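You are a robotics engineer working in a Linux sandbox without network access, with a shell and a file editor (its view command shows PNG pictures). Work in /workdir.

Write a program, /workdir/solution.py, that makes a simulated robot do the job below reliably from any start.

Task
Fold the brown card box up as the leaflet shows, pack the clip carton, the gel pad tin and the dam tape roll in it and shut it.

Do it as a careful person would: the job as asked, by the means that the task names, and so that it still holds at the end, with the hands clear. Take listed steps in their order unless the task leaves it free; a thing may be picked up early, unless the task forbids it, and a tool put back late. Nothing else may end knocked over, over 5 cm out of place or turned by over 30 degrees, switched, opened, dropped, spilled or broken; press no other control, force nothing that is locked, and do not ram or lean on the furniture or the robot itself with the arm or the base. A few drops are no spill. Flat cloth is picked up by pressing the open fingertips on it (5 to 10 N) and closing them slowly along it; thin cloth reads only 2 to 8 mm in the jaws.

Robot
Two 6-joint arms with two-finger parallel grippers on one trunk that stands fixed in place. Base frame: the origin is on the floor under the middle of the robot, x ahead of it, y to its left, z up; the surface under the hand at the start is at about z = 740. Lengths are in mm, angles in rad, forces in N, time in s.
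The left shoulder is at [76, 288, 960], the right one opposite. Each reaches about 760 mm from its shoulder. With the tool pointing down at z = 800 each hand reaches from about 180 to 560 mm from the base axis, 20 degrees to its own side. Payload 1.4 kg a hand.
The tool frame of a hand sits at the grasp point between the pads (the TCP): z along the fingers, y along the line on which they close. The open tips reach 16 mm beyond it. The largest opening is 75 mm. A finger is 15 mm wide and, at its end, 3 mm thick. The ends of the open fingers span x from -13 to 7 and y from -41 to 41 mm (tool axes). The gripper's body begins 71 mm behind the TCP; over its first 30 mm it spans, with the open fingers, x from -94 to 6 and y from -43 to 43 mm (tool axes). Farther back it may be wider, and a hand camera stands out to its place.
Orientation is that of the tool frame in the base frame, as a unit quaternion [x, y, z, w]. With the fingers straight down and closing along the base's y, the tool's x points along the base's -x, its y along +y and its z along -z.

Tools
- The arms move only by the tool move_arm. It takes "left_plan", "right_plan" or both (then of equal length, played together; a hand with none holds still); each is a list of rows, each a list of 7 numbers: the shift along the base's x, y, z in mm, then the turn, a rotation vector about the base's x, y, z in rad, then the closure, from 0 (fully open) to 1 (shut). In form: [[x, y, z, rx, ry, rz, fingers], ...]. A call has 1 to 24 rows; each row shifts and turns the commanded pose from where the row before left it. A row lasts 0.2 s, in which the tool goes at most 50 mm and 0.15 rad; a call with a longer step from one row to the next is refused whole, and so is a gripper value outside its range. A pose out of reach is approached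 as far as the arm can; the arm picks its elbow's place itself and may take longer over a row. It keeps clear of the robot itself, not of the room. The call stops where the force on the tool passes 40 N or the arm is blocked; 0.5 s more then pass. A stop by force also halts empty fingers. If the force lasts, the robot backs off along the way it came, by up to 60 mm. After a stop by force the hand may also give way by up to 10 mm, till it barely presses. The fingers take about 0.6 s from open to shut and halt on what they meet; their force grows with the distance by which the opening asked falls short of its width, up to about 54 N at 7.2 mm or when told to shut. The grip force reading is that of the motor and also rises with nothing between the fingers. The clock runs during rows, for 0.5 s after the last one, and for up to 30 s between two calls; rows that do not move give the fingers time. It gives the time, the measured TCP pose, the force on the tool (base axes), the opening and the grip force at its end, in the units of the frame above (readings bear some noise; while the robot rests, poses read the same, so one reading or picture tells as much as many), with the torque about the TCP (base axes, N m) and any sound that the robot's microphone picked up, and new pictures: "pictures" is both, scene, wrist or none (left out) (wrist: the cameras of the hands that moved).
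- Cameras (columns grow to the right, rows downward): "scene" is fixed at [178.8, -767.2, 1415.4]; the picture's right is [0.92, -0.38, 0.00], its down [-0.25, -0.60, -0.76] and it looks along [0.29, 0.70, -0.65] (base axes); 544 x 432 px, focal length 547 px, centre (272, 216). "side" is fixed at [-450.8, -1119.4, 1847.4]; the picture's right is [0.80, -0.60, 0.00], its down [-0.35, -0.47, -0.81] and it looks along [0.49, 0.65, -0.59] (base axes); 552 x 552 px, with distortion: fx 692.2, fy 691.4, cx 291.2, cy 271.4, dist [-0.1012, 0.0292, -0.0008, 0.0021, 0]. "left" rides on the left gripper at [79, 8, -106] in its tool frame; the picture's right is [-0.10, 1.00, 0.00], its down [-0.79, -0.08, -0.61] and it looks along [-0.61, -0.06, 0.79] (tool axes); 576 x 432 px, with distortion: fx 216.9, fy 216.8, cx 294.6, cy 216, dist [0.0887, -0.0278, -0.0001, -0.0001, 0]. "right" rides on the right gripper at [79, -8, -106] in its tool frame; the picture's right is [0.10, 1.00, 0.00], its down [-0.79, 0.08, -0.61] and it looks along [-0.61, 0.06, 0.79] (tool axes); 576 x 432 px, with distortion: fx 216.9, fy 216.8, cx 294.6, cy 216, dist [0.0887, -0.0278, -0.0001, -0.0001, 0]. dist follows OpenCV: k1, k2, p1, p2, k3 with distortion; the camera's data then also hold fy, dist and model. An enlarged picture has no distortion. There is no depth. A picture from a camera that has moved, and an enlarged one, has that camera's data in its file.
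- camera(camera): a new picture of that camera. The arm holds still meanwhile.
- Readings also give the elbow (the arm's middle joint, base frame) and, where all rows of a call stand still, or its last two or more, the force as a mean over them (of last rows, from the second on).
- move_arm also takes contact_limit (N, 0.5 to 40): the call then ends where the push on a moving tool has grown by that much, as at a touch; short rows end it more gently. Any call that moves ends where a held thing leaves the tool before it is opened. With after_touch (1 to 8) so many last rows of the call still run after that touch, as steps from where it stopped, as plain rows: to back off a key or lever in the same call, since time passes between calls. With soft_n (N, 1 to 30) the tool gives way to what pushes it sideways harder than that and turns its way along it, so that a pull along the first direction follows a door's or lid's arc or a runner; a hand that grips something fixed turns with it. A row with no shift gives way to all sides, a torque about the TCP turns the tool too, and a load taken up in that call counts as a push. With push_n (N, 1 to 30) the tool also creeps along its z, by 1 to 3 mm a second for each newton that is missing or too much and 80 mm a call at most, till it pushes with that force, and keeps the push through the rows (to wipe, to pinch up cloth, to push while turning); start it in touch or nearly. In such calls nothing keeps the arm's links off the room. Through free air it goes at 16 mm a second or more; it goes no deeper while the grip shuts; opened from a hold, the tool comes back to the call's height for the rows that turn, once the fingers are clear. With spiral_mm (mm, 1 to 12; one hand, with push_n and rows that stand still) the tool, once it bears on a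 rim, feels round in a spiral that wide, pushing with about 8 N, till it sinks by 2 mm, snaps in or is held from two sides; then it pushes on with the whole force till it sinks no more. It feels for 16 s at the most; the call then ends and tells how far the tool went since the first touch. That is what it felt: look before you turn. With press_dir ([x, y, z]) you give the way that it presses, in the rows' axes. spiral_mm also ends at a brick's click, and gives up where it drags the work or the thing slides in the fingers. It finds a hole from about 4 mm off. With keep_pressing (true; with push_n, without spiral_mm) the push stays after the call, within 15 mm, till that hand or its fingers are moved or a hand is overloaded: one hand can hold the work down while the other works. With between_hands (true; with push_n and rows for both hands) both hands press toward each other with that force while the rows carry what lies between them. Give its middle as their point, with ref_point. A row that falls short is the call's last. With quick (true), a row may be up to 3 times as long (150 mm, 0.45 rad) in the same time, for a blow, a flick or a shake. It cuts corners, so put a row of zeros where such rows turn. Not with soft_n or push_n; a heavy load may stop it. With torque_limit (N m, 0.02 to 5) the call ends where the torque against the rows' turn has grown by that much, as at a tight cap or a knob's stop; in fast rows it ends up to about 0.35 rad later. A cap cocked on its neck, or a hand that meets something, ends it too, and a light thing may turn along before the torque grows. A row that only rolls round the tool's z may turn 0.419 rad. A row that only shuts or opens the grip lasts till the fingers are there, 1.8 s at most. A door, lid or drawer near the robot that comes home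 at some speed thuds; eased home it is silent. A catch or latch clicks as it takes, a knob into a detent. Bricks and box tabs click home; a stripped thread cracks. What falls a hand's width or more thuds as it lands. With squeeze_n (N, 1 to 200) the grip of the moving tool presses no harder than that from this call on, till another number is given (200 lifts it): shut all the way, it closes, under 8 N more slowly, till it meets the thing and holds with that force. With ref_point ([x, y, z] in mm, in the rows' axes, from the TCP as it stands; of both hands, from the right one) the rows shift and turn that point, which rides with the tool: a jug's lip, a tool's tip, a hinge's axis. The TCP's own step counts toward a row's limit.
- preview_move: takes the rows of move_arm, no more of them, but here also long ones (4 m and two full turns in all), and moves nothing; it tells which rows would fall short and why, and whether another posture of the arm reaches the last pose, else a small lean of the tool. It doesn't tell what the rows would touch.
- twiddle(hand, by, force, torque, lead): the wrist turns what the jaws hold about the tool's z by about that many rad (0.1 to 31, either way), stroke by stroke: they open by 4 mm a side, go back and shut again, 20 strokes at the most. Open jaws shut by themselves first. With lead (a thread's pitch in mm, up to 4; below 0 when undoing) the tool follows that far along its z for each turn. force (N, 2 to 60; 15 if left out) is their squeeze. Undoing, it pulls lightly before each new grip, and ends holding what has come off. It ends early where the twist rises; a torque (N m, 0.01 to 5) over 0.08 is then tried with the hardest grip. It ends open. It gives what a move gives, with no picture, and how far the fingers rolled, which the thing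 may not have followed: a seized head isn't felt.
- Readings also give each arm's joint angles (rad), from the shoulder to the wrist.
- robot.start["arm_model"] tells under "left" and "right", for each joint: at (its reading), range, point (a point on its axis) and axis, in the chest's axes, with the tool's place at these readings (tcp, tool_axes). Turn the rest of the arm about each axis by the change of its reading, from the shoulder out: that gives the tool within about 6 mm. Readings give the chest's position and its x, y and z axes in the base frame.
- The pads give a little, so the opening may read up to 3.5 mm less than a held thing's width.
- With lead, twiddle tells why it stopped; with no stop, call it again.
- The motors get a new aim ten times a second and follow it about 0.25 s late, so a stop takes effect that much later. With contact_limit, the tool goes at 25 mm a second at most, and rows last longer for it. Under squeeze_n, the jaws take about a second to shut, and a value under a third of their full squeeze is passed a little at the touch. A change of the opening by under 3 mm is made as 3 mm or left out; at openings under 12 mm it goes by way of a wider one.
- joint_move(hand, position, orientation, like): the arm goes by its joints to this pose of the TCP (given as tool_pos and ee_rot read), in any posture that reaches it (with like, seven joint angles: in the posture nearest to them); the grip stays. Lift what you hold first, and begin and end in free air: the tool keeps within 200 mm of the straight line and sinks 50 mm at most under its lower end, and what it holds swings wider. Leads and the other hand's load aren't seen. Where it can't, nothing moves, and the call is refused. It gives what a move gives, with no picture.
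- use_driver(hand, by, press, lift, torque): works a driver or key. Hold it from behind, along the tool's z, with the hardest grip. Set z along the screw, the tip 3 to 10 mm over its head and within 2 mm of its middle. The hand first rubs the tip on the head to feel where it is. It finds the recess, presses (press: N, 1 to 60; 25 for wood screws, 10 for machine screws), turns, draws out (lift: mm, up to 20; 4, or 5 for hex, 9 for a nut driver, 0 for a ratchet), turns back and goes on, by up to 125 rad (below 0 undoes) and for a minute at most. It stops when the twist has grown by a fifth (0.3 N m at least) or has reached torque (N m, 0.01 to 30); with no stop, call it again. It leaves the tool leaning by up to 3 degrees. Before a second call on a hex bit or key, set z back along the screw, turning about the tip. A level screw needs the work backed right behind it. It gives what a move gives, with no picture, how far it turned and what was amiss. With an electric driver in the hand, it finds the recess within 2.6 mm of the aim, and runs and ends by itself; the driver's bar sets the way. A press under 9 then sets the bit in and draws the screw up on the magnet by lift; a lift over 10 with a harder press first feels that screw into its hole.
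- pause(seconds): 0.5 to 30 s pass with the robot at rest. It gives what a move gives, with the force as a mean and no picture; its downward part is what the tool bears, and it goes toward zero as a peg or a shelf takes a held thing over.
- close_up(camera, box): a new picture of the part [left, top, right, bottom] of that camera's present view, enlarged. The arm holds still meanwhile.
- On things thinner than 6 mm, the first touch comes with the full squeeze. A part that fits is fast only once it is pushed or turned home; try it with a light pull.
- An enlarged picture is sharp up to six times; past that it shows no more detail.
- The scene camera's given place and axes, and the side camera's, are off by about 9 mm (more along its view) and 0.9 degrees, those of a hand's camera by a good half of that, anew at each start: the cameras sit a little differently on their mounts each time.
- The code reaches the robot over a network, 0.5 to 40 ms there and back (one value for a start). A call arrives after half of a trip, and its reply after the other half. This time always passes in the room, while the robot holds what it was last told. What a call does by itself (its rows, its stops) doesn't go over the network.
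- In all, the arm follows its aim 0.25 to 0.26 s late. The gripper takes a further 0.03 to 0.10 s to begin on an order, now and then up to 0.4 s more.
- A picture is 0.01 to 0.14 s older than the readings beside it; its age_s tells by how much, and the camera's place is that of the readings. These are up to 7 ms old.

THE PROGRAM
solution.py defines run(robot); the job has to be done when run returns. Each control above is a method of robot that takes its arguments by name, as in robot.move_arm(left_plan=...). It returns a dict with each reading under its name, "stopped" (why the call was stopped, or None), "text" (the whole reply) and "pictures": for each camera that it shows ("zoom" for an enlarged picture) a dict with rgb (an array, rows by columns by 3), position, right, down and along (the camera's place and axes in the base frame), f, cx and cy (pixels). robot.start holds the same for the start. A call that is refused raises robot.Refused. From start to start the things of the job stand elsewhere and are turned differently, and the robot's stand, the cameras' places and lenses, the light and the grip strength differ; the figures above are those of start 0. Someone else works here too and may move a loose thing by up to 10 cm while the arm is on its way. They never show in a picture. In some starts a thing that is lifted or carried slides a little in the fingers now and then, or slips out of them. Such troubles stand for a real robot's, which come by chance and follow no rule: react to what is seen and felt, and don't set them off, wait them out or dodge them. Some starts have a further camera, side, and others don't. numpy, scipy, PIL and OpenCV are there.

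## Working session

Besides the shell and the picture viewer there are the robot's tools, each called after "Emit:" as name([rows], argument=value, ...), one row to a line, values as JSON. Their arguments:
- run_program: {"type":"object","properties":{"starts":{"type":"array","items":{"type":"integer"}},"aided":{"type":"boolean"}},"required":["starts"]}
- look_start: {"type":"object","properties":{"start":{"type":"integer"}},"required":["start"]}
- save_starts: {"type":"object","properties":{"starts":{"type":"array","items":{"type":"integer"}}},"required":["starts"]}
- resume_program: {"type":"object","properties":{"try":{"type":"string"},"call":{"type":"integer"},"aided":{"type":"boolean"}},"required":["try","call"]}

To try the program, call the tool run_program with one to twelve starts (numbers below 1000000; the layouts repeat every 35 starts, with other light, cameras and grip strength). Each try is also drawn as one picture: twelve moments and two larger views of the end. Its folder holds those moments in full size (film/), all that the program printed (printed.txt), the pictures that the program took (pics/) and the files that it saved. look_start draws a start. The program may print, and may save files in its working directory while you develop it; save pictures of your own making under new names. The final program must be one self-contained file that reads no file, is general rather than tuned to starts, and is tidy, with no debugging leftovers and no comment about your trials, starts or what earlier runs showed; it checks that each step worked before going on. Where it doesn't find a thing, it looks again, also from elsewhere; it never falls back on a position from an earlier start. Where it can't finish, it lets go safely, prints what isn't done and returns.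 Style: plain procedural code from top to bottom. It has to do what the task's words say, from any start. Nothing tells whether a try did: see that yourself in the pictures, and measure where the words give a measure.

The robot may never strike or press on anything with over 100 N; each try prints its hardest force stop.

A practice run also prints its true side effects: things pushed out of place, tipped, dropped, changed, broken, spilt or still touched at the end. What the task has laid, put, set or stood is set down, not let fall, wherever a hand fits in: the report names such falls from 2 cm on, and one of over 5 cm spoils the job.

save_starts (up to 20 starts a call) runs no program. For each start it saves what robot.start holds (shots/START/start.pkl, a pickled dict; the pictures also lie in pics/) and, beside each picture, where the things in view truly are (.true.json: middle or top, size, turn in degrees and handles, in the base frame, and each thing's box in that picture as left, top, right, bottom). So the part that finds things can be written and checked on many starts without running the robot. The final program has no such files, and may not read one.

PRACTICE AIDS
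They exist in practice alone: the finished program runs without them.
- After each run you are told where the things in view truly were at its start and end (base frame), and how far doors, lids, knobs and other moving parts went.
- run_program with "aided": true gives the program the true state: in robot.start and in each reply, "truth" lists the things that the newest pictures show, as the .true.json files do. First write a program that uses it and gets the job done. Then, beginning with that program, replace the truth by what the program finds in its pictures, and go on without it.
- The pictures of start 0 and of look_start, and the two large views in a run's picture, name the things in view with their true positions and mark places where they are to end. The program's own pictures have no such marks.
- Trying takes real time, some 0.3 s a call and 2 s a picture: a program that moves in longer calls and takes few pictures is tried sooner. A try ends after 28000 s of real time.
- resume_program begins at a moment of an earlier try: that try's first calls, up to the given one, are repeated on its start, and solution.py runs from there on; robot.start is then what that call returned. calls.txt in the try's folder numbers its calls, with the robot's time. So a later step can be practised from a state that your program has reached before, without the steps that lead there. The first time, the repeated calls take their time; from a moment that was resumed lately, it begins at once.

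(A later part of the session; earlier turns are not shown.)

```bash
cd /workdir && cat q1.py q2.py
```

```text
import cv2
import numpy as np
from scipy.ndimage import map_coordinates
from scipy.optimize import least_squares
from scipy.spatial.transform import Rotation

HANDS = ('left', 'right')
SIDE = {'left': 1, 'right': -1}
OTHER = {'left': 'right', 'right': 'left'}
TABLE = 740.0
UP = np.array([0, 0, 1.0])
DOWN = np.diag([-1.0, 1, -1])
TIP = np.array([0, 0, 16.0])
S = {}  # what the program knows: readings, aims, calibration, the box and the things


class Trouble(Exception):
    """A step can't be done or didn't work."""


# ---------------------------------------------------------------- geometry

def vec(*v):
    return np.array(v, float)


def unit(v):
    return np.asarray(v, float) / np.linalg.norm(v)


def rot(v):
    return cv2.Rodrigues(np.asarray(v, float))[0]


def about(axis, degrees):
    return rot(np.radians(degrees) * np.asarray(axis, float))


def rotvec(R):
    return Rotation.from_matrix(R).as_rotvec()


def wrap(degrees):
    return (degrees + 180) % 360 - 180


def heading(v):
    return np.degrees(np.arctan2(v[1], v[0]))


def frame(z, y):
    """Tool axes with the fingers along z, closing along y as nearly as can be."""
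    z = unit(z)
    x = unit(np.cross(y, z))
    return np.column_stack([x, np.cross(z, x), z])


# ---------------------------------------------------------------- the arms' kinematics

FLANGE = np.array([[0, 0, 1.0], [0, 1, 0], [-1, 0, 0]])
LOW = vec(-2.6, -1.536, 0.035, -1.536, -1.536, -2.059)
HIGH = vec(2.6, 2.059, 3.054, 1.536, 1.536, 2.059)
WEIGHTS = vec(0, 14.4, 9.6, 4.5, 3.5, 7.4)  # N, of the link after each joint
FLEX = vec(0.6, 0.6, 1.1, 8, 14, 8) / 1000  # rad per N m that a joint gives way unseen by its reading


def forward(hand, q):
    """The TCP's place and axes for joint angles q, with a point and the axis of each joint."""
    R = rot([0, 0, q[0]])
    p = vec(60, 300 * SIDE[hand], 960)
    points, axes = [p], [UP]
    p = p + 20 * R[:, 0]
    for angle, link in ((q[1], [0, 0, 264]), (q[2] - np.pi / 2, [245, 0, 60]), (q[3], [74, 0, 0])):
        points.append(p)
        axes.append(R[:, 1])
        R = R @ rot([0, angle, 0])
        p = p + R @ link
    R = R @ rot([0, 0, q[4]])
    points += [p, p]
    axes += [R[:, 2], R[:, 0]]
    R = R @ rot([q[5], 0, 0]) @ FLANGE
    return p + 166.3 * R[:, 2] + 44 * R[:, 0], R, np.array(points), np.array(axes)


def inverse(hand, p, R):
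    """Joint angles for a pose of the TCP, or None beyond the arm's length."""
    wrist = p - 166.3 * R[:, 2] - 44 * R[:, 0] - [60, 300 * SIDE[hand], 960]
    swing = np.arctan2(wrist[1], wrist[0])
    M = rot([0, 0, -swing]) @ R @ FLANGE.T
    pitch = np.arctan2(-M[2, 0], M[0, 0])
    out = np.hypot(wrist[0], wrist[1]) - 20 - 74 * np.cos(pitch)
    up = wrist[2] + 74 * np.sin(pitch)
    span, upper, fore = np.hypot(out, up), 264, 252.24
    if not 30 < span < upper + fore - 0.5:
        return None
    a = np.arctan2(up, out) + np.arccos((upper ** 2 + span ** 2 - fore ** 2) / (2 * upper * span))
    b = np.arctan2(up - upper * np.sin(a), out - upper * np.cos(a)) - np.arctan2(60, 245)
    return vec(swing, np.pi / 2 - a, a - b, pitch + b, np.arcsin(np.clip(M[1, 0], -1, 1)), np.arctan2(-M[1, 2], M[1, 1]))


def torques(hand, q, force, at):
    """The joints' torques (N m) from the arm's weight, and those that press with a force at the tool's point `at`."""
    p, R, points, axes = forward(hand, q)
    middles = np.vstack([points[0], (points[1:4] + points[2:5]) / 2, points[4] + 20 * R[:, 2], p + R @ [-30, 0, -100]])
    moments = np.cumsum((WEIGHTS[:, None] * middles)[::-1], 0)[::-1] - np.cumsum(WEIGHTS[::-1])[::-1, None] * points
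    return (axes[:, 1] * moments[:, 0] - axes[:, 0] * moments[:, 1]) / 1000, np.cross(axes, p + R @ at - points) @ force / 1000


def mount(hand, cal):
    """The turn and the shift by which the arm's foot is off its given place."""
    foot, tilt = vec(60, 300 * SIDE[hand], 960), rot([cal[9], cal[10] - 0.013, 0])
    return tilt, foot + cal[6:9] - tilt @ foot


def joints_for(hand, p, R):
    """The joint readings at which the TCP truly has this pose."""
    tilt, shift = mount(hand, S['cal'][hand])
    q = inverse(hand, tilt.T @ (p - shift), tilt.T @ R)
    return None if q is None else q - S['cal'][hand][:6] - FLEX * torques(hand, q, np.zeros(3), TIP)[0]


def margin(hand, p, R):
    """How far (rad) a pose of the TCP keeps from the joints' ends and from the stretched arm."""
    q = joints_for(hand, p, R)
    return -1.0 if q is None else min((q - LOW).min(), (HIGH - q).min(), q[2] - 0.5)


def read_pose(hand, reply=None):
    reply = reply or S['reply']
    return np.array(reply[hand + '_tool_pos'], float), Rotation.from_quat(reply[hand + '_ee_rot']).as_matrix()


def read_joints(hand, reply=None):
    a, s = (reply or S['reply'])[hand + '_joint angles'], SIDE[hand]
    q = inverse(hand, *read_pose(hand, reply))
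    return vec(-s * a[0], a[1], a[3], a[4], s * (a[5] - np.pi / 2), -s * a[6]) if q is None else q


def true_pose(hand, q=None, cal=None, force=np.zeros(3), at=TIP):
    """Where the TCP truly is at the joint readings q."""
    cal = S['cal'][hand] if cal is None else cal
    q = (read_joints(hand) if q is None else q) + cal[:6]
    weight, press = torques(hand, q, force, at)
    (p, R), (tilt, shift) = forward(hand, q + FLEX * (weight - press / 2))[:2], mount(hand, cal)
    return tilt @ p + shift, tilt @ R


def place_of(hand, at=TIP):
    p, R = true_pose(hand, force=S['arm'][hand]['force'], at=S['arm'][hand]['at'])
    return p + R @ at


# ---------------------------------------------------------------- motion

STIFF = vec(80, 80, 80, 10, 10, 10)  # N m per rad
LAG = np.array([[-5, -17, -19, -15, -13, -10], [6, 19, 13, 13, 14, 12]]) / 1000  # rad by which each joint trails, either way


def call(tool, **arguments):
    """Use one of the robot's tools, counting the clicks that are heard."""
    reply = getattr(S['robot'], tool)(**arguments)
    S['clicks'] += reply['text'].count('click')
    return reply


def act(tool, **arguments):
    """Use a tool that gives the arms' readings, and keep them."""
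    S['reply'] = call(tool, **arguments)
    return S['reply']


def way(p=None, R=None, grip=None, force=None, at=None, seconds=0):
    """A way point: the tool's point `at` goes to p and presses with `force`; what is left out stays."""
    return dict(p=p, R=R, grip=grip, force=force, at=at, seconds=seconds)


def adopt(hand):
    """Take the arm's present pose as its aim."""
    arm = S['arm'][hand]
    arm['sent'] = read_pose(hand)
    arm['p'], arm['R'] = true_pose(hand)
    arm['force'], arm['sense'] = np.zeros(3), np.zeros(6)


def resync(hand):
    """Make sure of what the arm is commanded to, after a call that fell short. The hand must be in free air."""
    p, R = read_pose(hand)
    try:
        act('joint_move', hand=hand, position=p.tolist(), orientation=Rotation.from_matrix(R).as_quat().tolist())
    except S['robot'].Refused as refusal:
        print(f'The {hand} arm stays as it is: {refusal}')
    adopt(hand)
    S['arm'][hand].update(sent=(p, R), lag=LAG)


def sample(ways, speed, turn):
    """Cut way points into states 0.2 s apart, as many for each hand."""
    now = {h: {k: S['arm'][h][k] for k in ('p', 'R', 'grip', 'force', 'at')} for h in ways}
    path = {h: [] for h in ways}
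    for i in range(max(map(len, ways.values()))):
        legs, seconds = {}, 0.2
        for h in ways:
            w = ways[h][i] if i < len(ways[h]) else way()
            a = now[h]
            b = {k: a[k] if w[k] is None else np.asarray(w[k], float) for k in ('R', 'grip', 'force', 'at')}
            first = a['p'] + a['R'] @ b['at']
            last = first if w['p'] is None else np.asarray(w['p'], float)
            b['p'] = last - b['R'] @ b['at']
            twist = rotvec(b['R'] @ a['R'].T)
            seconds = max(seconds, w['seconds'], np.linalg.norm(last - first) / speed, np.linalg.norm(b['p'] - a['p']) / 200,
                          np.linalg.norm(twist) / turn, np.linalg.norm(b['force'] - a['force']) / 30)
            legs[h], now[h] = (a, b, first, last, twist), b
        count = int(np.ceil(seconds * 5 - 1e-6))
        for h, (a, b, first, last, twist) in legs.items():
            for u in np.arange(1, count + 1) / count:
                R = rot(twist * u) @ a['R']
                path[h].append(dict(p=first + (last - first) * u - R @ b['at'], R=R, at=b['at'],
                                    grip=float(a['grip'] + (b['grip'] - a['grip']) * u),
                                    force=a['force'] + (b['force'] - a['force']) * u))
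    return path


def friction(hand, q):
    """By what factor each joint's friction exceeds its usual value: the shoulder's grows with its load."""
    return vec(1, 0.28 + abs(torques(hand, q, np.zeros(3), TIP)[0][1]) / 10, 1, 1, 1, 1)


def aims(hand, path):
    """Poses to command so that the soft arm follows the path: friction and the wanted force are fed forward."""
    arm = S['arm'][hand]
    before, sense, lag, out = joints_for(hand, arm['p'], arm['R']), arm['sense'], arm['lag'], []
    for state in path:
        q = joints_for(hand, state['p'], state['R'])
        if q is None or (q < LOW - 0.12).any() or (q > HIGH + 0.12).any():
            raise Trouble(f'the {hand} hand does not reach {np.round(state["p"])}')
        step, before = q - (q if before is None else before), q
        sense, lag = np.clip(sense + step / 0.002, -1, 1), LAG + (lag - LAG) * np.exp(-np.abs(step) / 0.25)
        press = torques(hand, q, state['force'], state['at'])[1]
        aim = np.clip(q + (lag[0] + (lag[1] - lag[0]) * (sense + 1) / 2) * friction(hand, q) + press * (FLEX / 2 + 1 / STIFF), LOW, HIGH)
        out.append(dict(state, sense=sense, lag=lag, sent=forward(hand, aim)[:2]))
    return out


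def move(ways, speed=200, turn=0.65, hold=2, slipping=0, **options):
    """Run way points, given by hand. Where card is meant to slip between the fingers, the move goes on after so many stops for that."""
    ways = {h: w if isinstance(w, list) else [w] for h, w in ways.items()}
    plan = {h: aims(h, path) for h, path in sample(ways, speed, turn).items()}
    sent = {h: S['arm'][h]['sent'] for h in plan}
    rows = []
    for i in range(len(next(iter(plan.values())))):
        step = {h: np.r_[plan[h][i]['sent'][0] - sent[h][0], rotvec(plan[h][i]['sent'][1] @ sent[h][1].T)] for h in plan}
        parts = int(max(max(np.linalg.norm(d[:3]) / 49, np.linalg.norm(d[3:]) / 0.148) for d in step.values())) + 1
        rows += [{h: [*map(float, step[h] / parts), plan[h][i]['grip']] for h in plan}] * parts
        sent = {h: plan[h][i]['sent'] for h in plan}
    rows += [{h: [0.0] * 6 + [plan[h][-1]['grip']] for h in plan}] * hold
    pictures = options.pop('pictures', None)
    for i in range(0, len(rows), 24):
        if pictures and i + 24 >= len(rows):
            options['pictures'] = pictures
        reply = act('move_arm', **{h + '_plan': [r[h] for r in rows[i:i + 24]] for h in plan}, **options)
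        if reply['stopped'] or 'short by' in reply['text']:
            kept = {h: way(arm['p'] + arm['R'] @ arm['at'], arm['R'], force=arm['force']) for h, arm in S['arm'].items()}
            for h in HANDS if reply['stopped'] else plan:
                adopt(h)
            for h in plan:
                S['arm'][h]['grip'] = rows[i][h][6]
            if slipping and 'left the tool' in str(reply['stopped']):
                return move(kept | ways, speed=speed, turn=turn, hold=hold, slipping=slipping - 1, **options)
            raise Trouble(f'a move was cut short ({reply["stopped"] or "out of reach"})')
    for h in plan:
        S['arm'][h].update(plan[h][-1])


def settle(*hands, within=1.0):
    """Bring hands that touch nothing nearer to their aims, learning how far each joint trails here."""
    for _ in range(4):
        off = [h for h in hands if np.linalg.norm(place_of(h) - S['arm'][h]['p'] - S['arm'][h]['R'] @ TIP) > within]
        for h in hands:
            arm, q = S['arm'][h], read_joints(h)
            trail, miss = (inverse(h, *arm['sent']) - q) / friction(h, q), joints_for(h, arm['p'], arm['R']) - q
            arm['lag'] = np.where([arm['sense'] < -0.9, arm['sense'] > 0.9], np.clip(trail, LAG - 0.015, LAG + 0.015), arm['lag'])
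            if h in off:
                arm['sense'] = np.where(np.abs(miss) > vec(1, 1, 1, 2, 2, 8) / 1000, np.sign(miss), arm['sense'])
        if not off:
            break
        move({h: way() for h in off})


def begin(robot):
    S.clear()
    S.update(robot=robot, reply=robot.start, cal={h: np.zeros(17) for h in HANDS}, scene=np.zeros(6), tips={h: [] for h in HANDS},
             box=flat_box(400, 0, 0), things={}, busy=set(), clicks=0, locked=False)
    S['arm'] = {h: dict(grip=0.0, at=TIP, lag=LAG) for h in HANDS}
    S['lens'] = {h: hand_view(h, robot.start['pictures'][h]) for h in HANDS} | dict(scene=robot.start['pictures']['scene'])
    for h in HANDS:
        adopt(h)


# ---------------------------------------------------------------- the blank

def mirrored(outline):
    return [(-x, y) for x, y in outline[::-1]]


def whole(half):
    return half + mirrored(half)


def blank_panels():
    """Each panel's parent, a point and the axis of its crease, and its outline when flat (x to the right, y to the lid)."""
    panels = {
        'base': (None, None, None, whole([(86.5, -69), (86.5, 69)])),
        'front wall': ('base', (0, -69), (-1, 0), whole([(88, -118), (88, -69)])),
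        'wall top': ('front wall', (0, -118), (-1, 0), whole([(84.3, -125), (84.3, -118)])),
        'inner wall': ('wall top', (0, -125), (-1, 0),
                       whole([(31, -172.2), (31, -175.2), (65, -175.2), (65, -172.2), (81, -172.2), (81, -125)])),
        'back wall': ('base', (0, 69), (1, 0), whole([(86.7, 69), (86.7, 118.3)])),
        'lid': ('back wall', (0, 118.3), (1, 0), whole([(82, 118.3), (82, 246.2)])),
        'lid flap': ('lid', (0, 246.2), (1, 0), whole([(77, 246.2), (65.5, 288)]))}
    for s, name, turn in ((1, 'right', list), (-1, 'left', mirrored)):
        panels[name + ' side'] = ('base', (86.5 * s, 0), (0, -s), turn([(86.5, -66.8), (136, -66.8), (136, 66.8), (86.5, 66.8)]))
        panels[name + ' front ear'] = (name + ' side', (0, -65.6), (-1, 0),
                                       turn([(90, -65.6), (90, -125.5), (124.5, -125.5), (134, -105.5), (134, -65.6)]))
        panels[name + ' back ear'] = (name + ' side', (0, 65.7), (1, 0),
                                      turn([(90, 65.7), (134, 65.7), (134, 102.5), (124.5, 123), (90, 123)]))
        panels[name + ' lid wing'] = ('lid', (82 * s, 0), (0, -s),
                                      turn([(82, 125.5), (89, 127), (99, 133), (108, 144), (117, 159), (123.5, 170.5), (123.5, 225), (82, 240.9)]))
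    return panels


def within(outline, x, y):
    outline = np.asarray(outline, float)
    inside = np.zeros(np.shape(x), bool)
    for (x0, y0), (x1, y1) in zip(outline, np.roll(outline, -1, 0)):
        if y0 != y1:
            inside ^= ((y0 > y) != (y1 > y)) & (x < x0 + (y - y0) * (x1 - x0) / (y1 - y0))
< truncated lines 337-344 >
...))]:
        outline = np.array(outline, float)
        for a, b in zip(outline, np.roll(outline, -1, 0)):
            count, along = int(np.linalg.norm(b - a) / 4), unit(b - a)
            rows += [[i, *(a + (b - a) * (k + 0.5) / count), along[1], -along[0]] for k in range(count)]
    rows = np.array(rows)
    beyond = (rows[:, 1:3] + 0.4 * rows[:, 3:5]).T
    crease = np.any([within(p[3], *beyond) & (rows[:, 0] != i) for i, p in enumerate(PANELS.values())], 0)
    return rows[:, 0].astype(int), rows[:, 1:3], rows[:, 3:5], crease


PANELS = blank_panels()
INDEX = {name: i for i, name in enumerate(PANELS)}
EDGE_PANEL, EDGE_PLACE, EDGE_OUT, EDGE_CREASE = edge_points()


def flat_box(x, y, yaw):
    return dict(p=vec(x, y, TABLE + 1.5), R=about(UP, yaw), angles=np.zeros(len(PANELS)))  # the base's own angle is its tilt


def panel_frames(box):
    """For each panel the turn and the shift that take its flat coordinates to the base frame."""
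    tilt, crease = about([-1, 0, 0], box['angles'][0]), vec(0, 69, 0)
    turns, shifts = [box['R'] @ tilt], [box['p'] + box['R'] @ (crease - tilt @ crease)]
    for degrees, (parent, point, axis, _) in list(zip(box['angles'], PANELS.values()))[1:]:
        R, t = turns[INDEX[parent]], shifts[INDEX[parent]]
        fold, point = about([*axis, 0], degrees), vec(*point, 0)
        turns.append(R @ fold)
        shifts.append(t + R @ (point - fold @ point))
    return np.array(turns), np.array(shifts)


def changed(box, **angles):
    new = dict(box, angles=box['angles'].copy())
    for name, degrees in angles.items():
        new['angles'][INDEX[name.replace('_', ' ')]] = degrees
    return new


def angle(name):
    return S['box']['angles'][INDEX[name]]


def pose_on(box, name, point, R):
    """Where a point and axes of the flat blank lie on their panel."""
    turn, shift = (part[INDEX[name]] for part in panel_frames(box))
    return shift + turn @ point, turn @ R


def outline_points(box):
    """Points along all the panels' edges, as they are folded."""
    turns, shifts = panel_frames(box)
    return shifts[EDGE_PANEL] + np.einsum('nij,nj->ni', turns[EDGE_PANEL, :, :2], EDGE_PLACE)


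# ---------------------------------------------------------------- cameras

def project(cam, points):
    d = (np.asarray(points, float) - cam['position']) @ cam['axes']
    depth = np.maximum(d[..., 2], 1e-3)
    x, y = np.clip(d[..., 0] / depth, -1.9, 1.9), np.clip(d[..., 1] / depth, -1.9, 1.9)
    k1, k2, p1, p2, k3 = cam['dist']
    r2 = np.minimum(x * x + y * y, cam['r2'])
    scale = 1 + k1 * r2 + k2 * r2 ** 2 + k3 * r2 ** 3
    x, y = x * scale + 2 * p1 * x * y + p2 * (r2 + 2 * x * x), y * scale + p1 * (r2 + 2 * y * y) + 2 * p2 * x * y
    return np.stack([x, y], -1) * cam['focal'] + cam['centre']


def camera_of(picture):
    axes = Rotation.from_matrix(np.column_stack([picture['right'], picture['down'], picture['along']])).as_matrix()
    height, width = picture['rgb'].shape[:2]
    return dict(rgb=picture['rgb'], position=np.array(picture['position'], float), axes=axes, size=vec(width, height),
                focal=vec(picture['f'], picture.get('fy') or picture['f']), centre=vec(picture['cx'], picture['cy']),
                dist=np.zeros(5) if picture.get('dist') is None else picture['dist'],
                r2=1.1 * (width ** 2 + height ** 2) / (2 * picture['f']) ** 2)


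def nudged(cam, change):
    return dict(cam, position=cam['position'] + change[:3], axes=rot(change[3:6]) @ cam['axes'])


def hand_view(hand, picture):
    """A hand camera's picture with the camera in the tool's axes, and the joints' readings."""
    cam, (p, R) = camera_of(picture), read_pose(hand)
    return dict(cam, position=R.T @ (cam['position'] - p), axes=R.T @ cam['axes'], hand=hand, joints=read_joints(hand))


def in_base(view, cal=None):
    """The camera of a hand's view, placed in the base frame by the calibration."""
    cal = S['cal'][view['hand']] if cal is None else cal
    cam, (p, R) = nudged(view, cal[11:]), true_pose(view['hand'], view['joints'], cal)
    return dict(cam, position=p + R @ cam['position'], axes=R @ cam['axes'])


def pick(image, pixels, order=1):
    return map_coordinates(image, [pixels[..., 1] - 0.5, pixels[..., 0] - 0.5], order=order, mode='nearest')


def in_picture(cam, pixels, border=4):
    return ((pixels > border) & (pixels < cam['size'] - border)).all(-1)


def brownness(rgb):
    """Red over blue: high on card, low on the table and the robot, whatever the shade."""
    rgb = cv2.GaussianBlur(rgb.astype(np.float32), (0, 0), 0.8) + 12
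    return np.log(rgb[..., 0] / rgb[..., 2])


def card_mask(rgb):
    """+1 on card, -1 on bright things of other colours, 0 on dark ones."""
    brown, bright = brownness(rgb), cv2.blur(rgb.max(2), (3, 3)) > 70
    level = cv2.threshold(np.uint8(np.clip(brown[bright], -0.2, 0.8) * 200 + 40), 0, 255, cv2.THRESH_OTSU)[0] / 200 - 0.2
    return np.where(brown > level, 1, -1).astype(np.float32) * bright


def top_view(cam, image, z, step):
    """An image of the camera laid onto the plane at height z, rows along x and columns along y."""
    x, y = np.meshgrid(np.arange(0, 950, step), np.arange(-700, 700, step), indexing='ij')
    pixels = project(cam, np.stack([x, y, np.full(x.shape, z)], -1))
    uv = np.float32(pixels - 0.5)
    return cv2.remap(image, uv[..., 0], uv[..., 1], cv2.INTER_LINEAR), in_picture(cam, pixels, 1)


def search_box(cam, box):
    """The box's place and turn, by its outline anywhere on the table, and how well that matches (up to 1)."""
    step, half, eye = 4, 85, cam['position']
    image, seen = top_view(cam, card_mask(cam['rgb']), TABLE + 3, step)
    image = np.pad(image * seen, half)
    best = (-1,)
    for yaw in range(-180, 180, 3):
        shape = np.zeros((2 * half + 1,) * 2, np.uint8)
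        for turn, shift, panel in zip(*panel_frames(dict(box, R=about(UP, yaw))), PANELS.values()):
            rays = shift + np.array(panel[3]) @ turn[:, :2].T - eye
            corners = (eye + rays * (TABLE + 3 - eye[2]) / rays[:, 2:] - box['p']) / step + half
            cv2.fillPoly(shape, [np.int32(corners[:, 1::-1] * 16)], 1, shift=4)
        template = np.float32(2.0 * shape - cv2.dilate(shape, np.ones((11, 11))))
        score = cv2.matchTemplate(image, template, cv2.TM_CCORR) / np.abs(template).sum()
        i, j = np.unravel_index(score.argmax(), score.shape)
        best = max(best, (score[i, j], i * step, j * step - 700, yaw))
    return dict(flat_box(*best[1:]), angles=box['angles']), best[0]


def flat_edges(box):
    """The cut edges on the upper face of the flat blank: points and outward directions."""
    cut = ~EDGE_CREASE
    return (np.c_[EDGE_PLACE[cut], np.full(cut.sum(), 1.5)] @ box['R'].T + box['p'],
            np.c_[EDGE_OUT[cut], np.zeros(cut.sum())] @ box['R'].T)


def align_roughly(cam, box, reach):
    """Turn the camera, by up to `reach` degrees, so that the flat blank's outline has card inside and none outside."""
    points, out = flat_edges(box)
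    mask = cv2.GaussianBlur(card_mask(cam['rgb']), (0, 0), 1.5)
    pairs = np.stack([points - 6 * out, points + 6 * out])[:, ::3]
    best, turn = -1e9, np.zeros(3)
    for span in (reach, reach / 3):
        centre = turn
        for step in np.stack(np.meshgrid(*[np.linspace(-span, span, n) for n in (11, 11, 5)]), -1).reshape(-1, 3):
            pixels = project(nudged(cam, np.r_[0, 0, 0, cam['axes'] @ np.radians(centre + step)]), pairs)
            values = pick(mask, pixels, 0) * in_picture(cam, pixels).all(0)
            if (values[0] - values[1]).sum() > best:
                best, turn = (values[0] - values[1]).sum(), centre + step
    return nudged(cam, np.r_[0, 0, 0, cam['axes'] @ np.radians(turn)])


def align(cam, box, reaches=(14, 8, 5, 3, 3)):
    """Move the camera so that the flat blank's outline lies on the picture's edges. Gives it and the count of points that fit."""
    points, out = flat_edges(box)
    rgb = cam['rgb'].astype(np.float32)
    card = cv2.GaussianBlur(rgb[..., 0] - rgb[..., 2], (0, 0), 0.7)
    robot = cv2.dilate(cv2.morphologyEx(np.uint8(rgb.max(2) < 70), cv2.MORPH_OPEN, np.ones((5, 5))), np.ones((7, 7)))
    change, fitting = np.zeros(6), 0
    for reach in reaches:
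        now = nudged(cam, change)
        pixels = project(now, points)
        along = project(now, points + np.cross(UP, out)) - pixels
        normal = along[:, ::-1] * [-1, 1] / (np.linalg.norm(along, axis=1)[:, None] + 1e-9)
        offsets = np.arange(-reach - 1, reach + 1.1, 0.5)
        line = pixels[:, None] + normal[:, None] * offsets[:, None]
        profile = pick(card, line)
        drop, offsets = (profile[:, :-4] - profile[:, 4:]) * (1 - pick(robot, line[:, 2:-2], 0)), offsets[2:-2]
        k = np.clip((drop * np.exp(-0.5 * (offsets / reach) ** 2)).argmax(1), 1, len(offsets) - 2)
        a, b, c = (drop[np.arange(len(k)), k + i] for i in (-1, 0, 1))
        found = pixels + normal * (offsets[k] + np.clip(0.25 * (a - c) / np.minimum(a - 2 * b + c, -1e-6), -0.5, 0.5))[:, None]
        ok = in_picture(cam, pixels) & (b > 12) & (a > 0) & (c > 0)
        if ok.sum() < 30:
            return cam, 0
        fit = least_squares(lambda v: np.r_[((project(nudged(cam, v), points[ok]) - found[ok]) * normal[ok]).sum(1), v / ([30] * 3 + [0.1] * 3)],
                            change, loss='cauchy', f_scale=reach / 6, x_scale=[1] * 3 + [0.005] * 3, max_nfev=15)
        change, fitting = fit.x, int((np.abs(fit.fun[:-6]) < 0.7).sum())
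    return nudged(cam, change), fitting


# ---------------------------------------------------------------- calibration

TIP_MARKS = np.array([[5.5, -38.65, 14.5], [5.5, 38.65, 14.5]])  # the open fingers' corners that stand out in their camera
CAL_SPREAD = np.r_[[0.008] * 3, [0.04] * 3, [4] * 3, [0.006] * 2, [6] * 3, [0.006] * 3]  # joints' zeros, arm's foot, camera's mount


def find_tips(view):
    """The pixels of the two open fingers' ends, or None against a dark ground."""
    grey, found = view['rgb'].astype(np.float32).mean(2), []
    for mark in TIP_MARKS:
        pixel = project(view, mark)
        along, corner = unit(pixel - project(view, mark * [0, 1.04, 0] - [0, 0, 10])), np.int32(pixel) - 32
        patch = cv2.resize(grey[corner[1]:corner[1] + 84, corner[0]:corner[0] + 64], None, fx=4, fy=4, interpolation=cv2.INTER_CUBIC)
        dark = np.percentile(patch, 4)
        labels = cv2.connectedComponents(np.uint8(patch < dark + 30))[1]
        if not labels[-1].any():
            return None
        points = np.argwhere(labels == np.bincount(labels[-1][labels[-1] > 0]).argmax())[:, ::-1]
        x, y = points[(points @ along).argmax()]
        if y < 24 or not 20 <= x < patch.shape[1] - 20:
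            return None
        light = np.percentile(patch[y - 24:y + 12, x - 20:x + 20], 65)
        labels = cv2.connectedComponents(np.uint8(patch < (dark + light) / 2 + 3))[1]
        if light < dark + 55 or not labels[y, x]:
            return None
        points = np.argwhere(labels == labels[y, x])[:, ::-1]
        far = points @ along
        end = points[far > far.max() - 12].mean(0)
        found.append((end + along * (far.max() - end @ along) + 0.5) / 4 + corner)
    return np.array(found)


def calibration_errors(values):
    """Misfits of both arms' calibration and the blank's spots to all that the hand cameras have seen."""
    cal, spots = dict(zip(HANDS, values[:34].reshape(2, 17))), values[34:].reshape(-1, 3)
    errors = [cal[h] / CAL_SPREAD for h in HANDS] + [(spots - S['spots']).ravel() / 1000]
    for view, spot, position, axes in S['views']:
        cam, box = in_base(view, cal[view['hand']]), flat_box(*spots[spot])
        errors.append((cam['position'] + 150 * cam['axes'][:, 2] - box['p'] - box['R'] @ (position + 150 * axes[:, 2])) / 0.7)
        errors.append(cv2.Rodrigues(cam['axes'] @ (box['R'] @ axes).T)[0].ravel() / 0.0025)
    for h in HANDS:
        if S['tips'][h]:
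            seen = np.median([tips for _, tips in S['tips'][h]], 0)
            errors.append((project(nudged(S['tips'][h][0][0], cal[h][11:]), TIP_MARKS) - seen).ravel() / 0.3)
    return np.concatenate(errors)


def learn_from(hand, picture, rough):
    """Fit the flat blank in a hand's picture, and improve the calibration and the blank's place by it."""
    view, box = hand_view(hand, picture), S['box']
    tips = find_tips(view) if S['arm'][hand]['grip'] == 0 else None
    if tips is not None:
        S['tips'][hand].append((dict(view, rgb=None), tips))
    cam, fitting = align(align_roughly(in_base(view), box, rough), box)
    if fitting < 110:
        return False
    S['views'].append((dict(view, rgb=None), len(S['spots']) - 1, box['R'].T @ (cam['position'] - box['p']), box['R'].T @ cam['axes']))
    recalibrate()
    return True


def recalibrate():
    values = np.r_[S['cal']['left'], S['cal']['right'], np.ravel(S['spots'])]
    steps = np.r_[CAL_SPREAD, CAL_SPREAD, np.ones(len(values) - 34)] / 100
    slopes = None
    for _ in range(4):
        errors = calibration_errors(values)
        if slopes is None:
            slopes = np.column_stack([calibration_errors(values + step) - errors for step in np.diag(steps)])
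            weights = np.ones(len(errors))
        else:
            weights = (1 + (errors / 3) ** 2) ** -0.5
        values = values - steps * np.linalg.lstsq(slopes * weights[:, None], errors * weights, rcond=None)[0]
    for h, cal in zip(HANDS, values[:34].reshape(2, 17)):
        arm = S['arm'][h]
        q, S['cal'][h] = joints_for(h, arm['p'], arm['R']), cal
        arm['p'], arm['R'] = true_pose(h, q)
    S['spots'] = list(values[34:].reshape(-1, 3))
    S['box'] = flat_box(*S['spots'][-1])


def viewing_poses(hand, count):
    """Poses of the fingertips from which the hand's camera sees much of the blank, with the joints as unlike as can be."""
    s, points = SIDE[hand], flat_edges(S['box'])[0][::4]
    lens, poses = S['lens'][hand], []
    for x, y, z, lean, pitch, roll in np.stack(np.meshgrid([310, 390, 470], [-60, 40, 140, 240], [815, 870], [-10, 20, 45], [-25, 5], [-65, -20, 25, 70]), -1).reshape(-1, 6):
        R = about([-s, 0, 0], lean) @ about([0, 1, 0], pitch) @ about(UP, roll * s) @ DOWN
        p = vec(x, y * s, z) - R @ TIP
        if margin(hand, p, R) > 0.2 and min((p + R @ [100, 0, -120])[0], (p + R @ [-44, 0, -200])[0]) > 220:
            pixels = project(dict(lens, position=p + R @ lens['position'], axes=R @ lens['axes']), points)
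            clear = in_picture(lens, pixels, 10) & (pixels[:, 1] < 190 + 0.6 * np.abs(pixels[:, 0] - 290))
            poses.append((clear.mean(), p + R @ TIP, R, joints_for(hand, p, R)))
    poses = sorted(poses, key=lambda pose: -pose[0])[:max(40, len(poses) // 3)]
    chosen = poses[:1]
    while len(chosen) < count:
        chosen.append(max(poses, key=lambda pose: min(np.linalg.norm(pose[3] - c[3]) for c in chosen)))
    return [pose[1:3] for pose in chosen]
```

```bash
cd /workdir && cat q3.py q4.py q7.py
```

```text
# ---------------------------------------------------------------- room for the hands

BALLS = np.array([[0, 0, 5, 12], [-12, 0, -25, 22], [-30, 0, -52, 33], [-44, 0, -125, 64], [85, 0, -115, 22], [-44, 0, -175, 44]], float)


def balls(p, R):
    """The middles of balls that cover a hand with its TCP at p."""
    return p + BALLS[:, :3] @ R.T


def gap_between(a, b):
    return (np.linalg.norm(a[..., :, None, :] - b[..., None, :, :], axis=-1) - BALLS[:, 3:] - BALLS[:, 3]).min((-1, -2))


def ease(hand, p, R):
    """Above 0 where a pose of the TCP is in reach and clear of the robot's body, 1 where it is well so."""
    return min(margin(hand, p, R) / 0.3, ((balls(p, R)[:, 0] - BALLS[:, 3]).min() - 150) / 40, 1.0)


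def clearance(p, R, opening, points):
    """About how far the nearest of some points is from the fingers, the body and the camera of a hand."""
    x, y, z = ((points - p) @ R).T
    y, up = np.abs(y), 16 - z
    finger = np.max([x - 6, (-6 - 0.6 * up - x) * 0.86, -up, up - 87, opening / 2 - y, y - opening / 2 - 3 - 0.22 * up], 0)
    body = np.max([x - 8, -100 - x, y - 46, 78 - up, up - 220], 0)
    camera = np.max([x - 102, -x, y - 22, np.abs(up - 128) - 24], 0)
    return min(finger.min(), body.min(), camera.min())


def tool(bulge=0, out=0, across=0):
    """Tool axes: fingers down, their slanted edges towards the heading `bulge`, the wrist leant along the first and the second axis."""
    return about([0, 1, 0], out) @ about([-1, 0, 0], across) @ about(UP, bulge) @ DOWN


def closure(opening):
    return 1 - opening / 75


def eased(hand, tip, R):
    """The fingertips' place with these axes or, where the arm can't take them, with the fingers tipped away from its shoulder."""
    axis = unit(np.cross(tip - [60, 300 * SIDE[hand], 0], UP))
    for degrees in range(0, 45, 3):
        turn = about(axis, degrees) @ R
        if margin(hand, tip - turn @ TIP, turn) > 0.04:
            return tip, turn
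    return tip, R


def between(hand, first, last, parts):
    """Poses of the fingertips on the straight line between two, turned as the joints can follow."""
    ends = [joints_for(hand, p - R @ TIP, R) for p, R in (first, last)]
    if ends[0] is None or ends[1] is None:
        raise Trouble(f'the {hand} hand does not reach {np.round(last[0])}')
    return [(first[0] + (last[0] - first[0]) * u, true_pose(hand, ends[0] + (ends[1] - ends[0]) * u)[1]) for u in parts]


def travel(ways, **options):
    """Take hands to their first way points over the top of the box, then along the rest."""
    points, legs = outline_points(S['box']), {}
    for h, path in ways.items():
        first, *rest = path if isinstance(path, list) else [path]
        arm = S['arm'][h]
        here, there = arm['p'] + arm['R'] @ TIP, first['p'] + first['R'] @ (TIP - first['at'])
        aside = np.linalg.norm(points[:, None, :2] - np.linspace(here, there, 12)[:, :2], axis=2).min(1)
        top = max((points[:, 2] - np.maximum(aside - 90, 0)).max() + 35, TABLE + 80)
        here[2], there[2] = max(here[2], top), max(there[2], top)
        start, end = eased(h, here, arm['R']), eased(h, there, first['R'])
        poses = [eased(h, *pose) for pose in between(h, start, end, (0.25, 0.5, 0.75))] + [end]
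        legs[h] = [way(*start, force=np.zeros(3), at=TIP), *(way(*pose, first['grip']) for pose in poses), first, *rest]
    move(legs, **options)


def parked(hand):
    return way(np.multiply(POSTS[0], [1, SIDE[hand], 1]), DOWN, 0, np.zeros(3), TIP)


def lift_off(hand):
    move({hand: [way(force=np.zeros(3)), way(place_of(hand) + 90 * UP, at=TIP)]})


def let_go(hand, opening=34, back=60):
    """Open the fingers and draw them back along themselves."""
    arm = S['arm'][hand]
    move({hand: [way(force=np.zeros(3)), way(grip=closure(opening), seconds=0.8), way(arm['p'] - back * arm['R'][:, 2], at=np.zeros(3))]},
         squeeze_n=200)
    S['busy'].discard(hand)


def back_off():
    """After a mishap: both hands let go, draw back, and get their commands in step again."""
    S['busy'].clear()
    for h in HANDS:
        p, R = read_pose(h)
        slack = np.clip(p - S['arm'][h]['sent'][0], -28, 28)
        grip = closure(min(S['reply'][h + '_width'] + 24, 75))
        away = (UP - R[:, 2]) * np.clip((TABLE + 200 - p[2]) / 8, 0, 9)
        rows = [[*map(float, slack), 0.0, 0.0, 0.0, S['arm'][h]['grip']]] + [[0.0] * 6 + [grip]] * 5 + [[*map(float, away), 0.0, 0.0, 0.0, grip]] * 5
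        act('move_arm', **{h + '_plan': rows}, squeeze_n=200)
        S['arm'][h]['grip'] = grip
        resync(h)


# ---------------------------------------------------------------- looking

POSTS = (280, 380, 900), (400, 280, 950), (370, 130, 950), (380, 490, 950)  # for the left fingertips; the right ones stand opposite


def looking(hand):
    """The way point from which a hand's camera looks down aslant at the box, from the hand's own side."""
    s, middle = SIDE[hand], outline_points(S['box']).mean(0)
    return way([np.clip(middle[0] - 40, 330, 420), np.clip(middle[1], -80, 80) + 250 * s, 900], tool(80 * s, -10, 57 * s), 0, np.zeros(3), TIP)


def enlarged(cam, points):
    """A close-up of the part of the scene camera's view that holds these points."""
    pixels = project(cam, points)
    low, high = np.clip(pixels.min(0) - 12, 0, cam['size']), np.clip(pixels.max(0) + 12, 0, cam['size'])
    half = cam['size'] * np.clip(((high - low) / cam['size']).max(), 0.18, 1) / 2
    middle = np.clip((low + high) / 2, half, cam['size'] - half)
    return call('close_up', camera='scene', box=[int(v) for v in (*(middle - half), *(middle + half))])['pictures']['zoom']


def scene_camera(picture):
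    return nudged(camera_of(picture), S['scene'])


def learn_scene():
    """Find by how much the scene camera is off, from the flat blank's outline in its latest picture."""
    given, cam = (read(S['reply']['pictures']['scene']) for read in (camera_of, scene_camera))
    cam = align(align_roughly(cam, S['box'], 2.5), S['box'], (6, 4, 3, 2, 2))[0]
    close = camera_of(enlarged(cam, outline_points(S['box'])))
    cam = align(dict(close, position=cam['position'], axes=cam['axes']), S['box'], (6, 4, 3, 3))[0]
    S['scene'] = np.r_[cam['position'] - given['position'], rotvec(cam['axes'] @ given['axes'].T)]


def look(ways, pictures):
    """Take the hands to their way points. Gives the cameras with their pictures, the scene's first."""
    travel(ways, hold=3, pictures=pictures)
    pictures = S['reply']['pictures']
    return [scene_camera(pictures[n]) if n == 'scene' else in_base(hand_view(n, pictures[n])) for n in ('scene', *HANDS) if n in pictures]


def look_from(post):
    return look({h: way(np.multiply(post, [1, SIDE[h], 1]), DOWN, 0, np.zeros(3), TIP) for h in HANDS}, 'both')


def find_blank():
    """Find the flat blank from afar, from one post after the other until it shows."""
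    for post in POSTS:
        S['cams'] = look_from(post)
        for cam in S['cams']:
            box, match = search_box(cam, flat_box(400, 0, 0))
            if match > 0.65:
                return box
    raise Trouble('the flat box is not to be seen')


def calibrate():
    """Learn from the flat blank where the fingers and all cameras truly are. It has to lie still meanwhile."""
    box = find_blank()
    for _ in range(3):
        S.update(box=box, views=[], spots=[vec(*box['p'][:2], heading(box['R'][:, 0]))])
        good = dict.fromkeys(HANDS, 0)
        for h in HANDS:
            for p, R in viewing_poses(h, 10):
                travel({h: way(p, R, at=TIP)}, hold=3, pictures='wrist')
                good[h] += learn_from(h, S['reply']['pictures'][h], 10 if good[h] < 2 else 4)
                if good[h] == 6:
                    break
            travel({h: parked(h)})
        before, box = box, find_blank()
        if min(good.values()) >= 3 and np.linalg.norm(outline_points(box) - outline_points(before), axis=1).max() < 25:
            learn_scene()
            S['cams'][0] = scene_camera(S['reply']['pictures']['scene'])
            S['edge'] = table_edge(S['cams'])
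            return
    raise Trouble('the hands could not be calibrated on the flat box')


def recheck_calibration():
    """Improve the calibration from the poses in which the hands will look, with the flat blank at its working place."""
    S['spots'].append(vec(*S['box']['p'][:2], heading(S['box']['R'][:, 0])))
    travel({h: looking(h) for h in HANDS}, hold=3, pictures='both')
    pictures = S['reply']['pictures']
    for h in HANDS:
        learn_from(h, pictures[h], 3)
    for h in HANDS:
        for p, R in viewing_poses(h, 2):
            travel({OTHER[h]: parked(OTHER[h]), h: way(p, R, 0, at=TIP)}, hold=3)
            learn_from(h, call('camera', camera=h)['pictures'][h], 3)
    travel({h: parked(h) for h in HANDS}, pictures='scene')
    learn_scene()


def table_edge(cams):
    """The x of the table's front edge: the line across along which darker ground gives way to the table's own shade."""
    step, middle, votes = 4, np.s_[:, 65:285], 0
    for cam in cams:
        light, seen = (part[middle] for part in top_view(cam, np.log(cam['rgb'].mean(2, dtype=np.float32) + 5), TABLE, step))
        bare = seen & (cv2.erode(top_view(cam, card_mask(cam['rgb']), TABLE, step)[0][middle] * -1, np.ones((3, 3))) > 0.9)
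        table = bare & (np.abs(light - np.median(light[85:140][bare[85:140]])) < 0.25)
        votes += ((light[3:93] - light[:90] > 0.12) & table[3:93] & table[9:99] & ~table[:90] & seen[:90]).sum(1)
    return (np.convolve(votes, np.ones(3), 'same').argmax() + 2) * step


# ---------------------------------------------------------------- seeing the box

def label_map():
    x, y = np.meshgrid(np.arange(-150, 151), np.arange(-190, 301), indexing='ij')
    return sum((i + 1) * within(panel[3], x + 0.01, y + 0.01) for i, panel in enumerate(PANELS.values())) - 1


LABELS = label_map()


def card_along(frames, eye, points):
    """For each panel, how far behind each point the line of sight meets it (infinite where it doesn't)."""
    turns, shifts = frames
    start, rays = np.einsum('pji,pj->pi', turns, eye - shifts)[:, None], (points - eye) @ turns
    share = -start[..., 2] / (rays[..., 2] + 1e-9)
    x, y = (np.clip(start[..., i] + share * rays[..., i] + low + 0.5, 0, LABELS.shape[i] - 1).astype(int) for i, low in enumerate((150, 190)))
    hit = (LABELS[x, y] == np.arange(len(turns))[:, None]) & (share > 0)
    return np.where(hit, (share - 1) * np.linalg.norm(points - eye, axis=1), np.inf)


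def prepared(cam):
    """A camera with the images that the box is fitted to."""
    rgb = cam['rgb'].astype(np.float32)
    scale = np.mean(cam['focal']) / np.linalg.norm(S['box']['p'] - cam['position'])
    robot = cv2.morphologyEx(np.uint8((rgb.max(2) < 70) & (brownness(cam['rgb']) < 0.2)), cv2.MORPH_OPEN, np.ones((5, 5)))
    return dict(cam, scale=scale, mask=card_mask(cam['rgb']), free=1 - cv2.dilate(robot, np.ones((5, 5))),
                card=cv2.GaussianBlur(rgb[..., 0] - rgb[..., 2], (0, 0), 0.7) / 14,
                shade=cv2.GaussianBlur(np.log(rgb[..., 0] + 10), (0, 0), max(0.7, scale)) / 0.12)


def contours(cam, frames):
    """The edge points that a camera sees: their panels, flat places, pixels and outward normals, and which have no card behind."""
    turns, shifts = (part[EDGE_PANEL] for part in frames)
    points, out = shifts + np.einsum('nij,nj->ni', turns[..., :2], EDGE_PLACE), np.einsum('nij,nj->ni', turns[..., :2], EDGE_OUT)
    along = np.cross(turns[..., 2], out)
    aside = np.cross(along, points - cam['position'])
    aside *= (np.sign((aside * out).sum(1)) / np.linalg.norm(aside, axis=1))[:, None]
    face = HALF * np.sign((aside * turns[..., 2]).sum(1))
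    points = points + face[:, None] * turns[..., 2]
    before, behind = (card_along(frames, cam['position'], points + step * aside) for step in (-0.5, 3))
    before[EDGE_PANEL, np.arange(len(points))] = np.inf
    pixels, behind = project(cam, points), behind.min(0)
    seen = (before.min(0) > -3) & (behind > 8) & in_picture(cam, pixels)
    seen[seen] = pick(cam['free'], pixels[seen], 0) > 0
    tangent, outward = (project(cam, (points + step)[seen]) - pixels[seen] for step in (along, aside))
    normal = tangent[:, ::-1] * [-1, 1]
    normal *= (np.sign((normal * outward).sum(1)) / (np.linalg.norm(normal, axis=1) + 1e-9))[:, None]
    return EDGE_PANEL[seen], np.c_[EDGE_PLACE, face][seen], pixels[seen], normal, np.isinf(behind[seen])


def edge_strength(cam, pixels, normal, outline, offsets):
    """How much the picture looks like a card's edge at offsets along the normals; about 1 for a faint one."""
    line = pixels[:, None] + normal[:, None] * offsets[:, None]
    step = normal[:, None] * max(1, 1.2 * cam['scale'])
    card, shade = (pick(cam[key], line - step) - pick(cam[key], line + step) for key in ('card', 'shade'))
    return np.where(outline[:, None], card, np.abs(shade))


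def likeness(cams, box):
    """How well a state of the box agrees with the pictures, by the area that it covers and by its edges."""
    frames, points, total = panel_frames(box), outline_points(box), 0
    for cam in cams:
        pixels, shape = project(cam, points), np.zeros(cam['mask'].shape, np.uint8)
        for i in range(len(PANELS)):
            cv2.fillPoly(shape, [np.int32((pixels[:OUTLINES][EDGE_PANEL[:OUTLINES] == i] - 0.5) * 16)], 1, shift=4)
        strength = edge_strength(cam, *contours(cam, frames)[2:], cam['scale'] * vec(-1.5, 0, 1.5)).max(1)
        total += cv2.sumElems(cam['mask'] * shape)[0] / cam['scale'] ** 2 / 40 + (np.clip(strength, 0, 1.5) - 0.7).sum()
    return total


def refine(cams, box, loose, reaches):
    """Fit the box's place and its loose angles to the edges near its own. Gives it, and the share of its outline that the pictures bear out.

    Each picture may also shift a little, as its camera is not known exactly."""
    def state(v):
        angles = box['angles'].copy()
        angles[index] = v[3:3 + len(index)]
        return dict(flat_box(*v[:3]), angles=angles)

    def misfits(v):
        turns, shifts = panel_frames(state(v))
        return np.concatenate([(((project(cam, shifts[panel] + np.einsum('nij,nj->ni', turns[panel], place)) - found) / cam['scale'] + slip) * normal).sum(1)
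                               for (cam, panel, place, found, normal), slip in zip(matches, v[3 + len(index):].reshape(-1, 2))] + [(v - prior) / spread])

    index = [INDEX[name] for name in loose]
    values = prior = np.r_[box['p'][:2], heading(box['R'][:, 0]), box['angles'][index], np.zeros(2 * len(cams))]
    spread = np.r_[50, 50, 20, list(loose.values()), np.full(2 * len(cams), SLIP)]
    for reach in reaches:
        matches, outlines, count = [], [], 0
        for cam, slip in zip(cams, values[3 + len(index):].reshape(-1, 2)):
            panel, place, pixels, normal, outline = contours(cam, panel_frames(state(values)))
            pixels = pixels + slip * cam['scale']
            offsets = np.arange(-reach * cam['scale'] - 1, reach * cam['scale'] + 1.1, 0.5)
            strength = edge_strength(cam, pixels, normal, outline, offsets)
            k = np.clip((strength * np.exp(-0.5 * (offsets / reach / cam['scale']) ** 2)).argmax(1), 1, len(offsets) - 2)
            a, b, c = (strength[np.arange(len(k)), k + i] for i in (-1, 0, 1))
            found = pixels + normal * (offsets[k] + np.clip(0.25 * (a - c) / np.minimum(a - 2 * b + c, -1e-6), -0.5, 0.5))[:, None]
            ok = (b > 0.6) & (outline | (reach < 7))
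            matches.append((cam, panel[ok], place[ok], found[ok], normal[ok]))
            outlines.append(outline[ok])
            count += outline.sum()
        outline, errors = np.concatenate(outlines), misfits(values)
        slopes = np.column_stack([misfits(values + step) - errors for step in np.eye(len(values)) / 100]) * 100
        change = np.zeros(len(values))
        for _ in range(5):
            left = (errors + slopes @ change)[:len(outline)]
            weights = np.r_[np.where(outline, 0.5, INNER) / np.hypot(1, left / (reach / 4)), np.ones(len(values))]
            change = -np.linalg.lstsq(slopes * weights[:, None], errors * weights, rcond=None)[0]
        values = values + change
    return state(values), (outline & (np.abs(left) < 1.8)).sum() / (count + 20)


def outcomes(box, step, name):
    """The states that a step may have left, and how freely (degrees) each angle may differ from them."""
    if step in (roll_front, press_tabs) and not S['locked']:
        rolls = [(wall, top, inner) for wall in (0, 15, 33, 50, 70) for top, inner in ((0, 0), (10, 2), (57, 2), (15, 45), (33, 72), (56, 62))]
        return ([changed(box, front_wall=a, wall_top=b, inner_wall=c) for a, b, c in rolls + [(90, 82, 98)]],
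                {'front wall': 5, 'wall top': 0.3, 'inner wall': 0.5, 'left side': 1, 'right side': 1})
    if step is shut_lid:
        return ([changed(box, back_wall=wall, lid=lid) for wall in (40, 55, 72, 88) for lid in (0, 18, 36, 54, 72, 90)],
                {'back wall': 3, 'lid': 5, 'lid flap': 1})
    if step is raise_back:
        return [changed(box, back_wall=wall, base=tilt) for wall in range(0, 60, 10) for tilt in (0, wall)], {'back wall': 5}
    if step in (pry_up, push_over, fold_ear, fold_wing, fold_flap):
        parent = PANELS[name][0]
        return [changed(box, **{name: degrees}) for degrees in range(0, 115, 8)], {name: 5} | ({parent: 1.5} if step is fold_ear else {})
    return [], {}


def swaying(box):
    """The angles that change unasked once the lid is raised: it sways, and the tray may rock onto the back wall."""
    return {name: 3 for name in ('base', 'back wall') if box['angles'][INDEX[name]] > 20}


def fit_box(cams, expected, step, name):
    """The state of the box that the pictures show, starting from the expected one, and the share of its outline that they bear out."""
    cams = [prepared(cam) for cam in cams]
    box = max(expected, refine(cams, expected, swaying(expected), (16, 10, 6, 4))[0], key=lambda guess: likeness(cams, guess))
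    guesses, loose = outcomes(box, step, name)
    if swaying(box):
        guesses += [changed(box, base=tilt) for tilt in (0, box['angles'][INDEX['back wall']])]
    guesses = [box] + sorted(guesses, key=lambda guess: -likeness(cams, guess))[:2]
    fits = [refine(cams, guess, swaying(guess) | loose, (8, 5, 3, 3)) for guess in guesses]
    return max(fits, key=lambda fit: likeness(cams, fit[0]))


def observe(step, name):
    """Look at the box after a step. Where it isn't as expected, search the table for it, also from elsewhere."""
    for post in POSTS[:3]:
        hands = look({h: looking(h) for h in HANDS if h not in S['busy']}, 'wrist')
        S['cams'] = [scene_camera(enlarged(scene_camera(S['lens']['scene']), outline_points(S['box']))), *hands]
        box, share = fit_box(S['cams'], S['box'], step, name)
        if share > 0.45:
            S['box'] = box
            return
        if S['busy']:
            back_off()
        S['box'] = search_box(look_from(post)[0], box)[0]
    raise Trouble('the box is not to be made out')


HALF = 1.3
SLIP = 0.3
INNER = 0.25
OUTLINES = np.flatnonzero(EDGE_PANEL == len(PANELS) - 1).max() + 1
```

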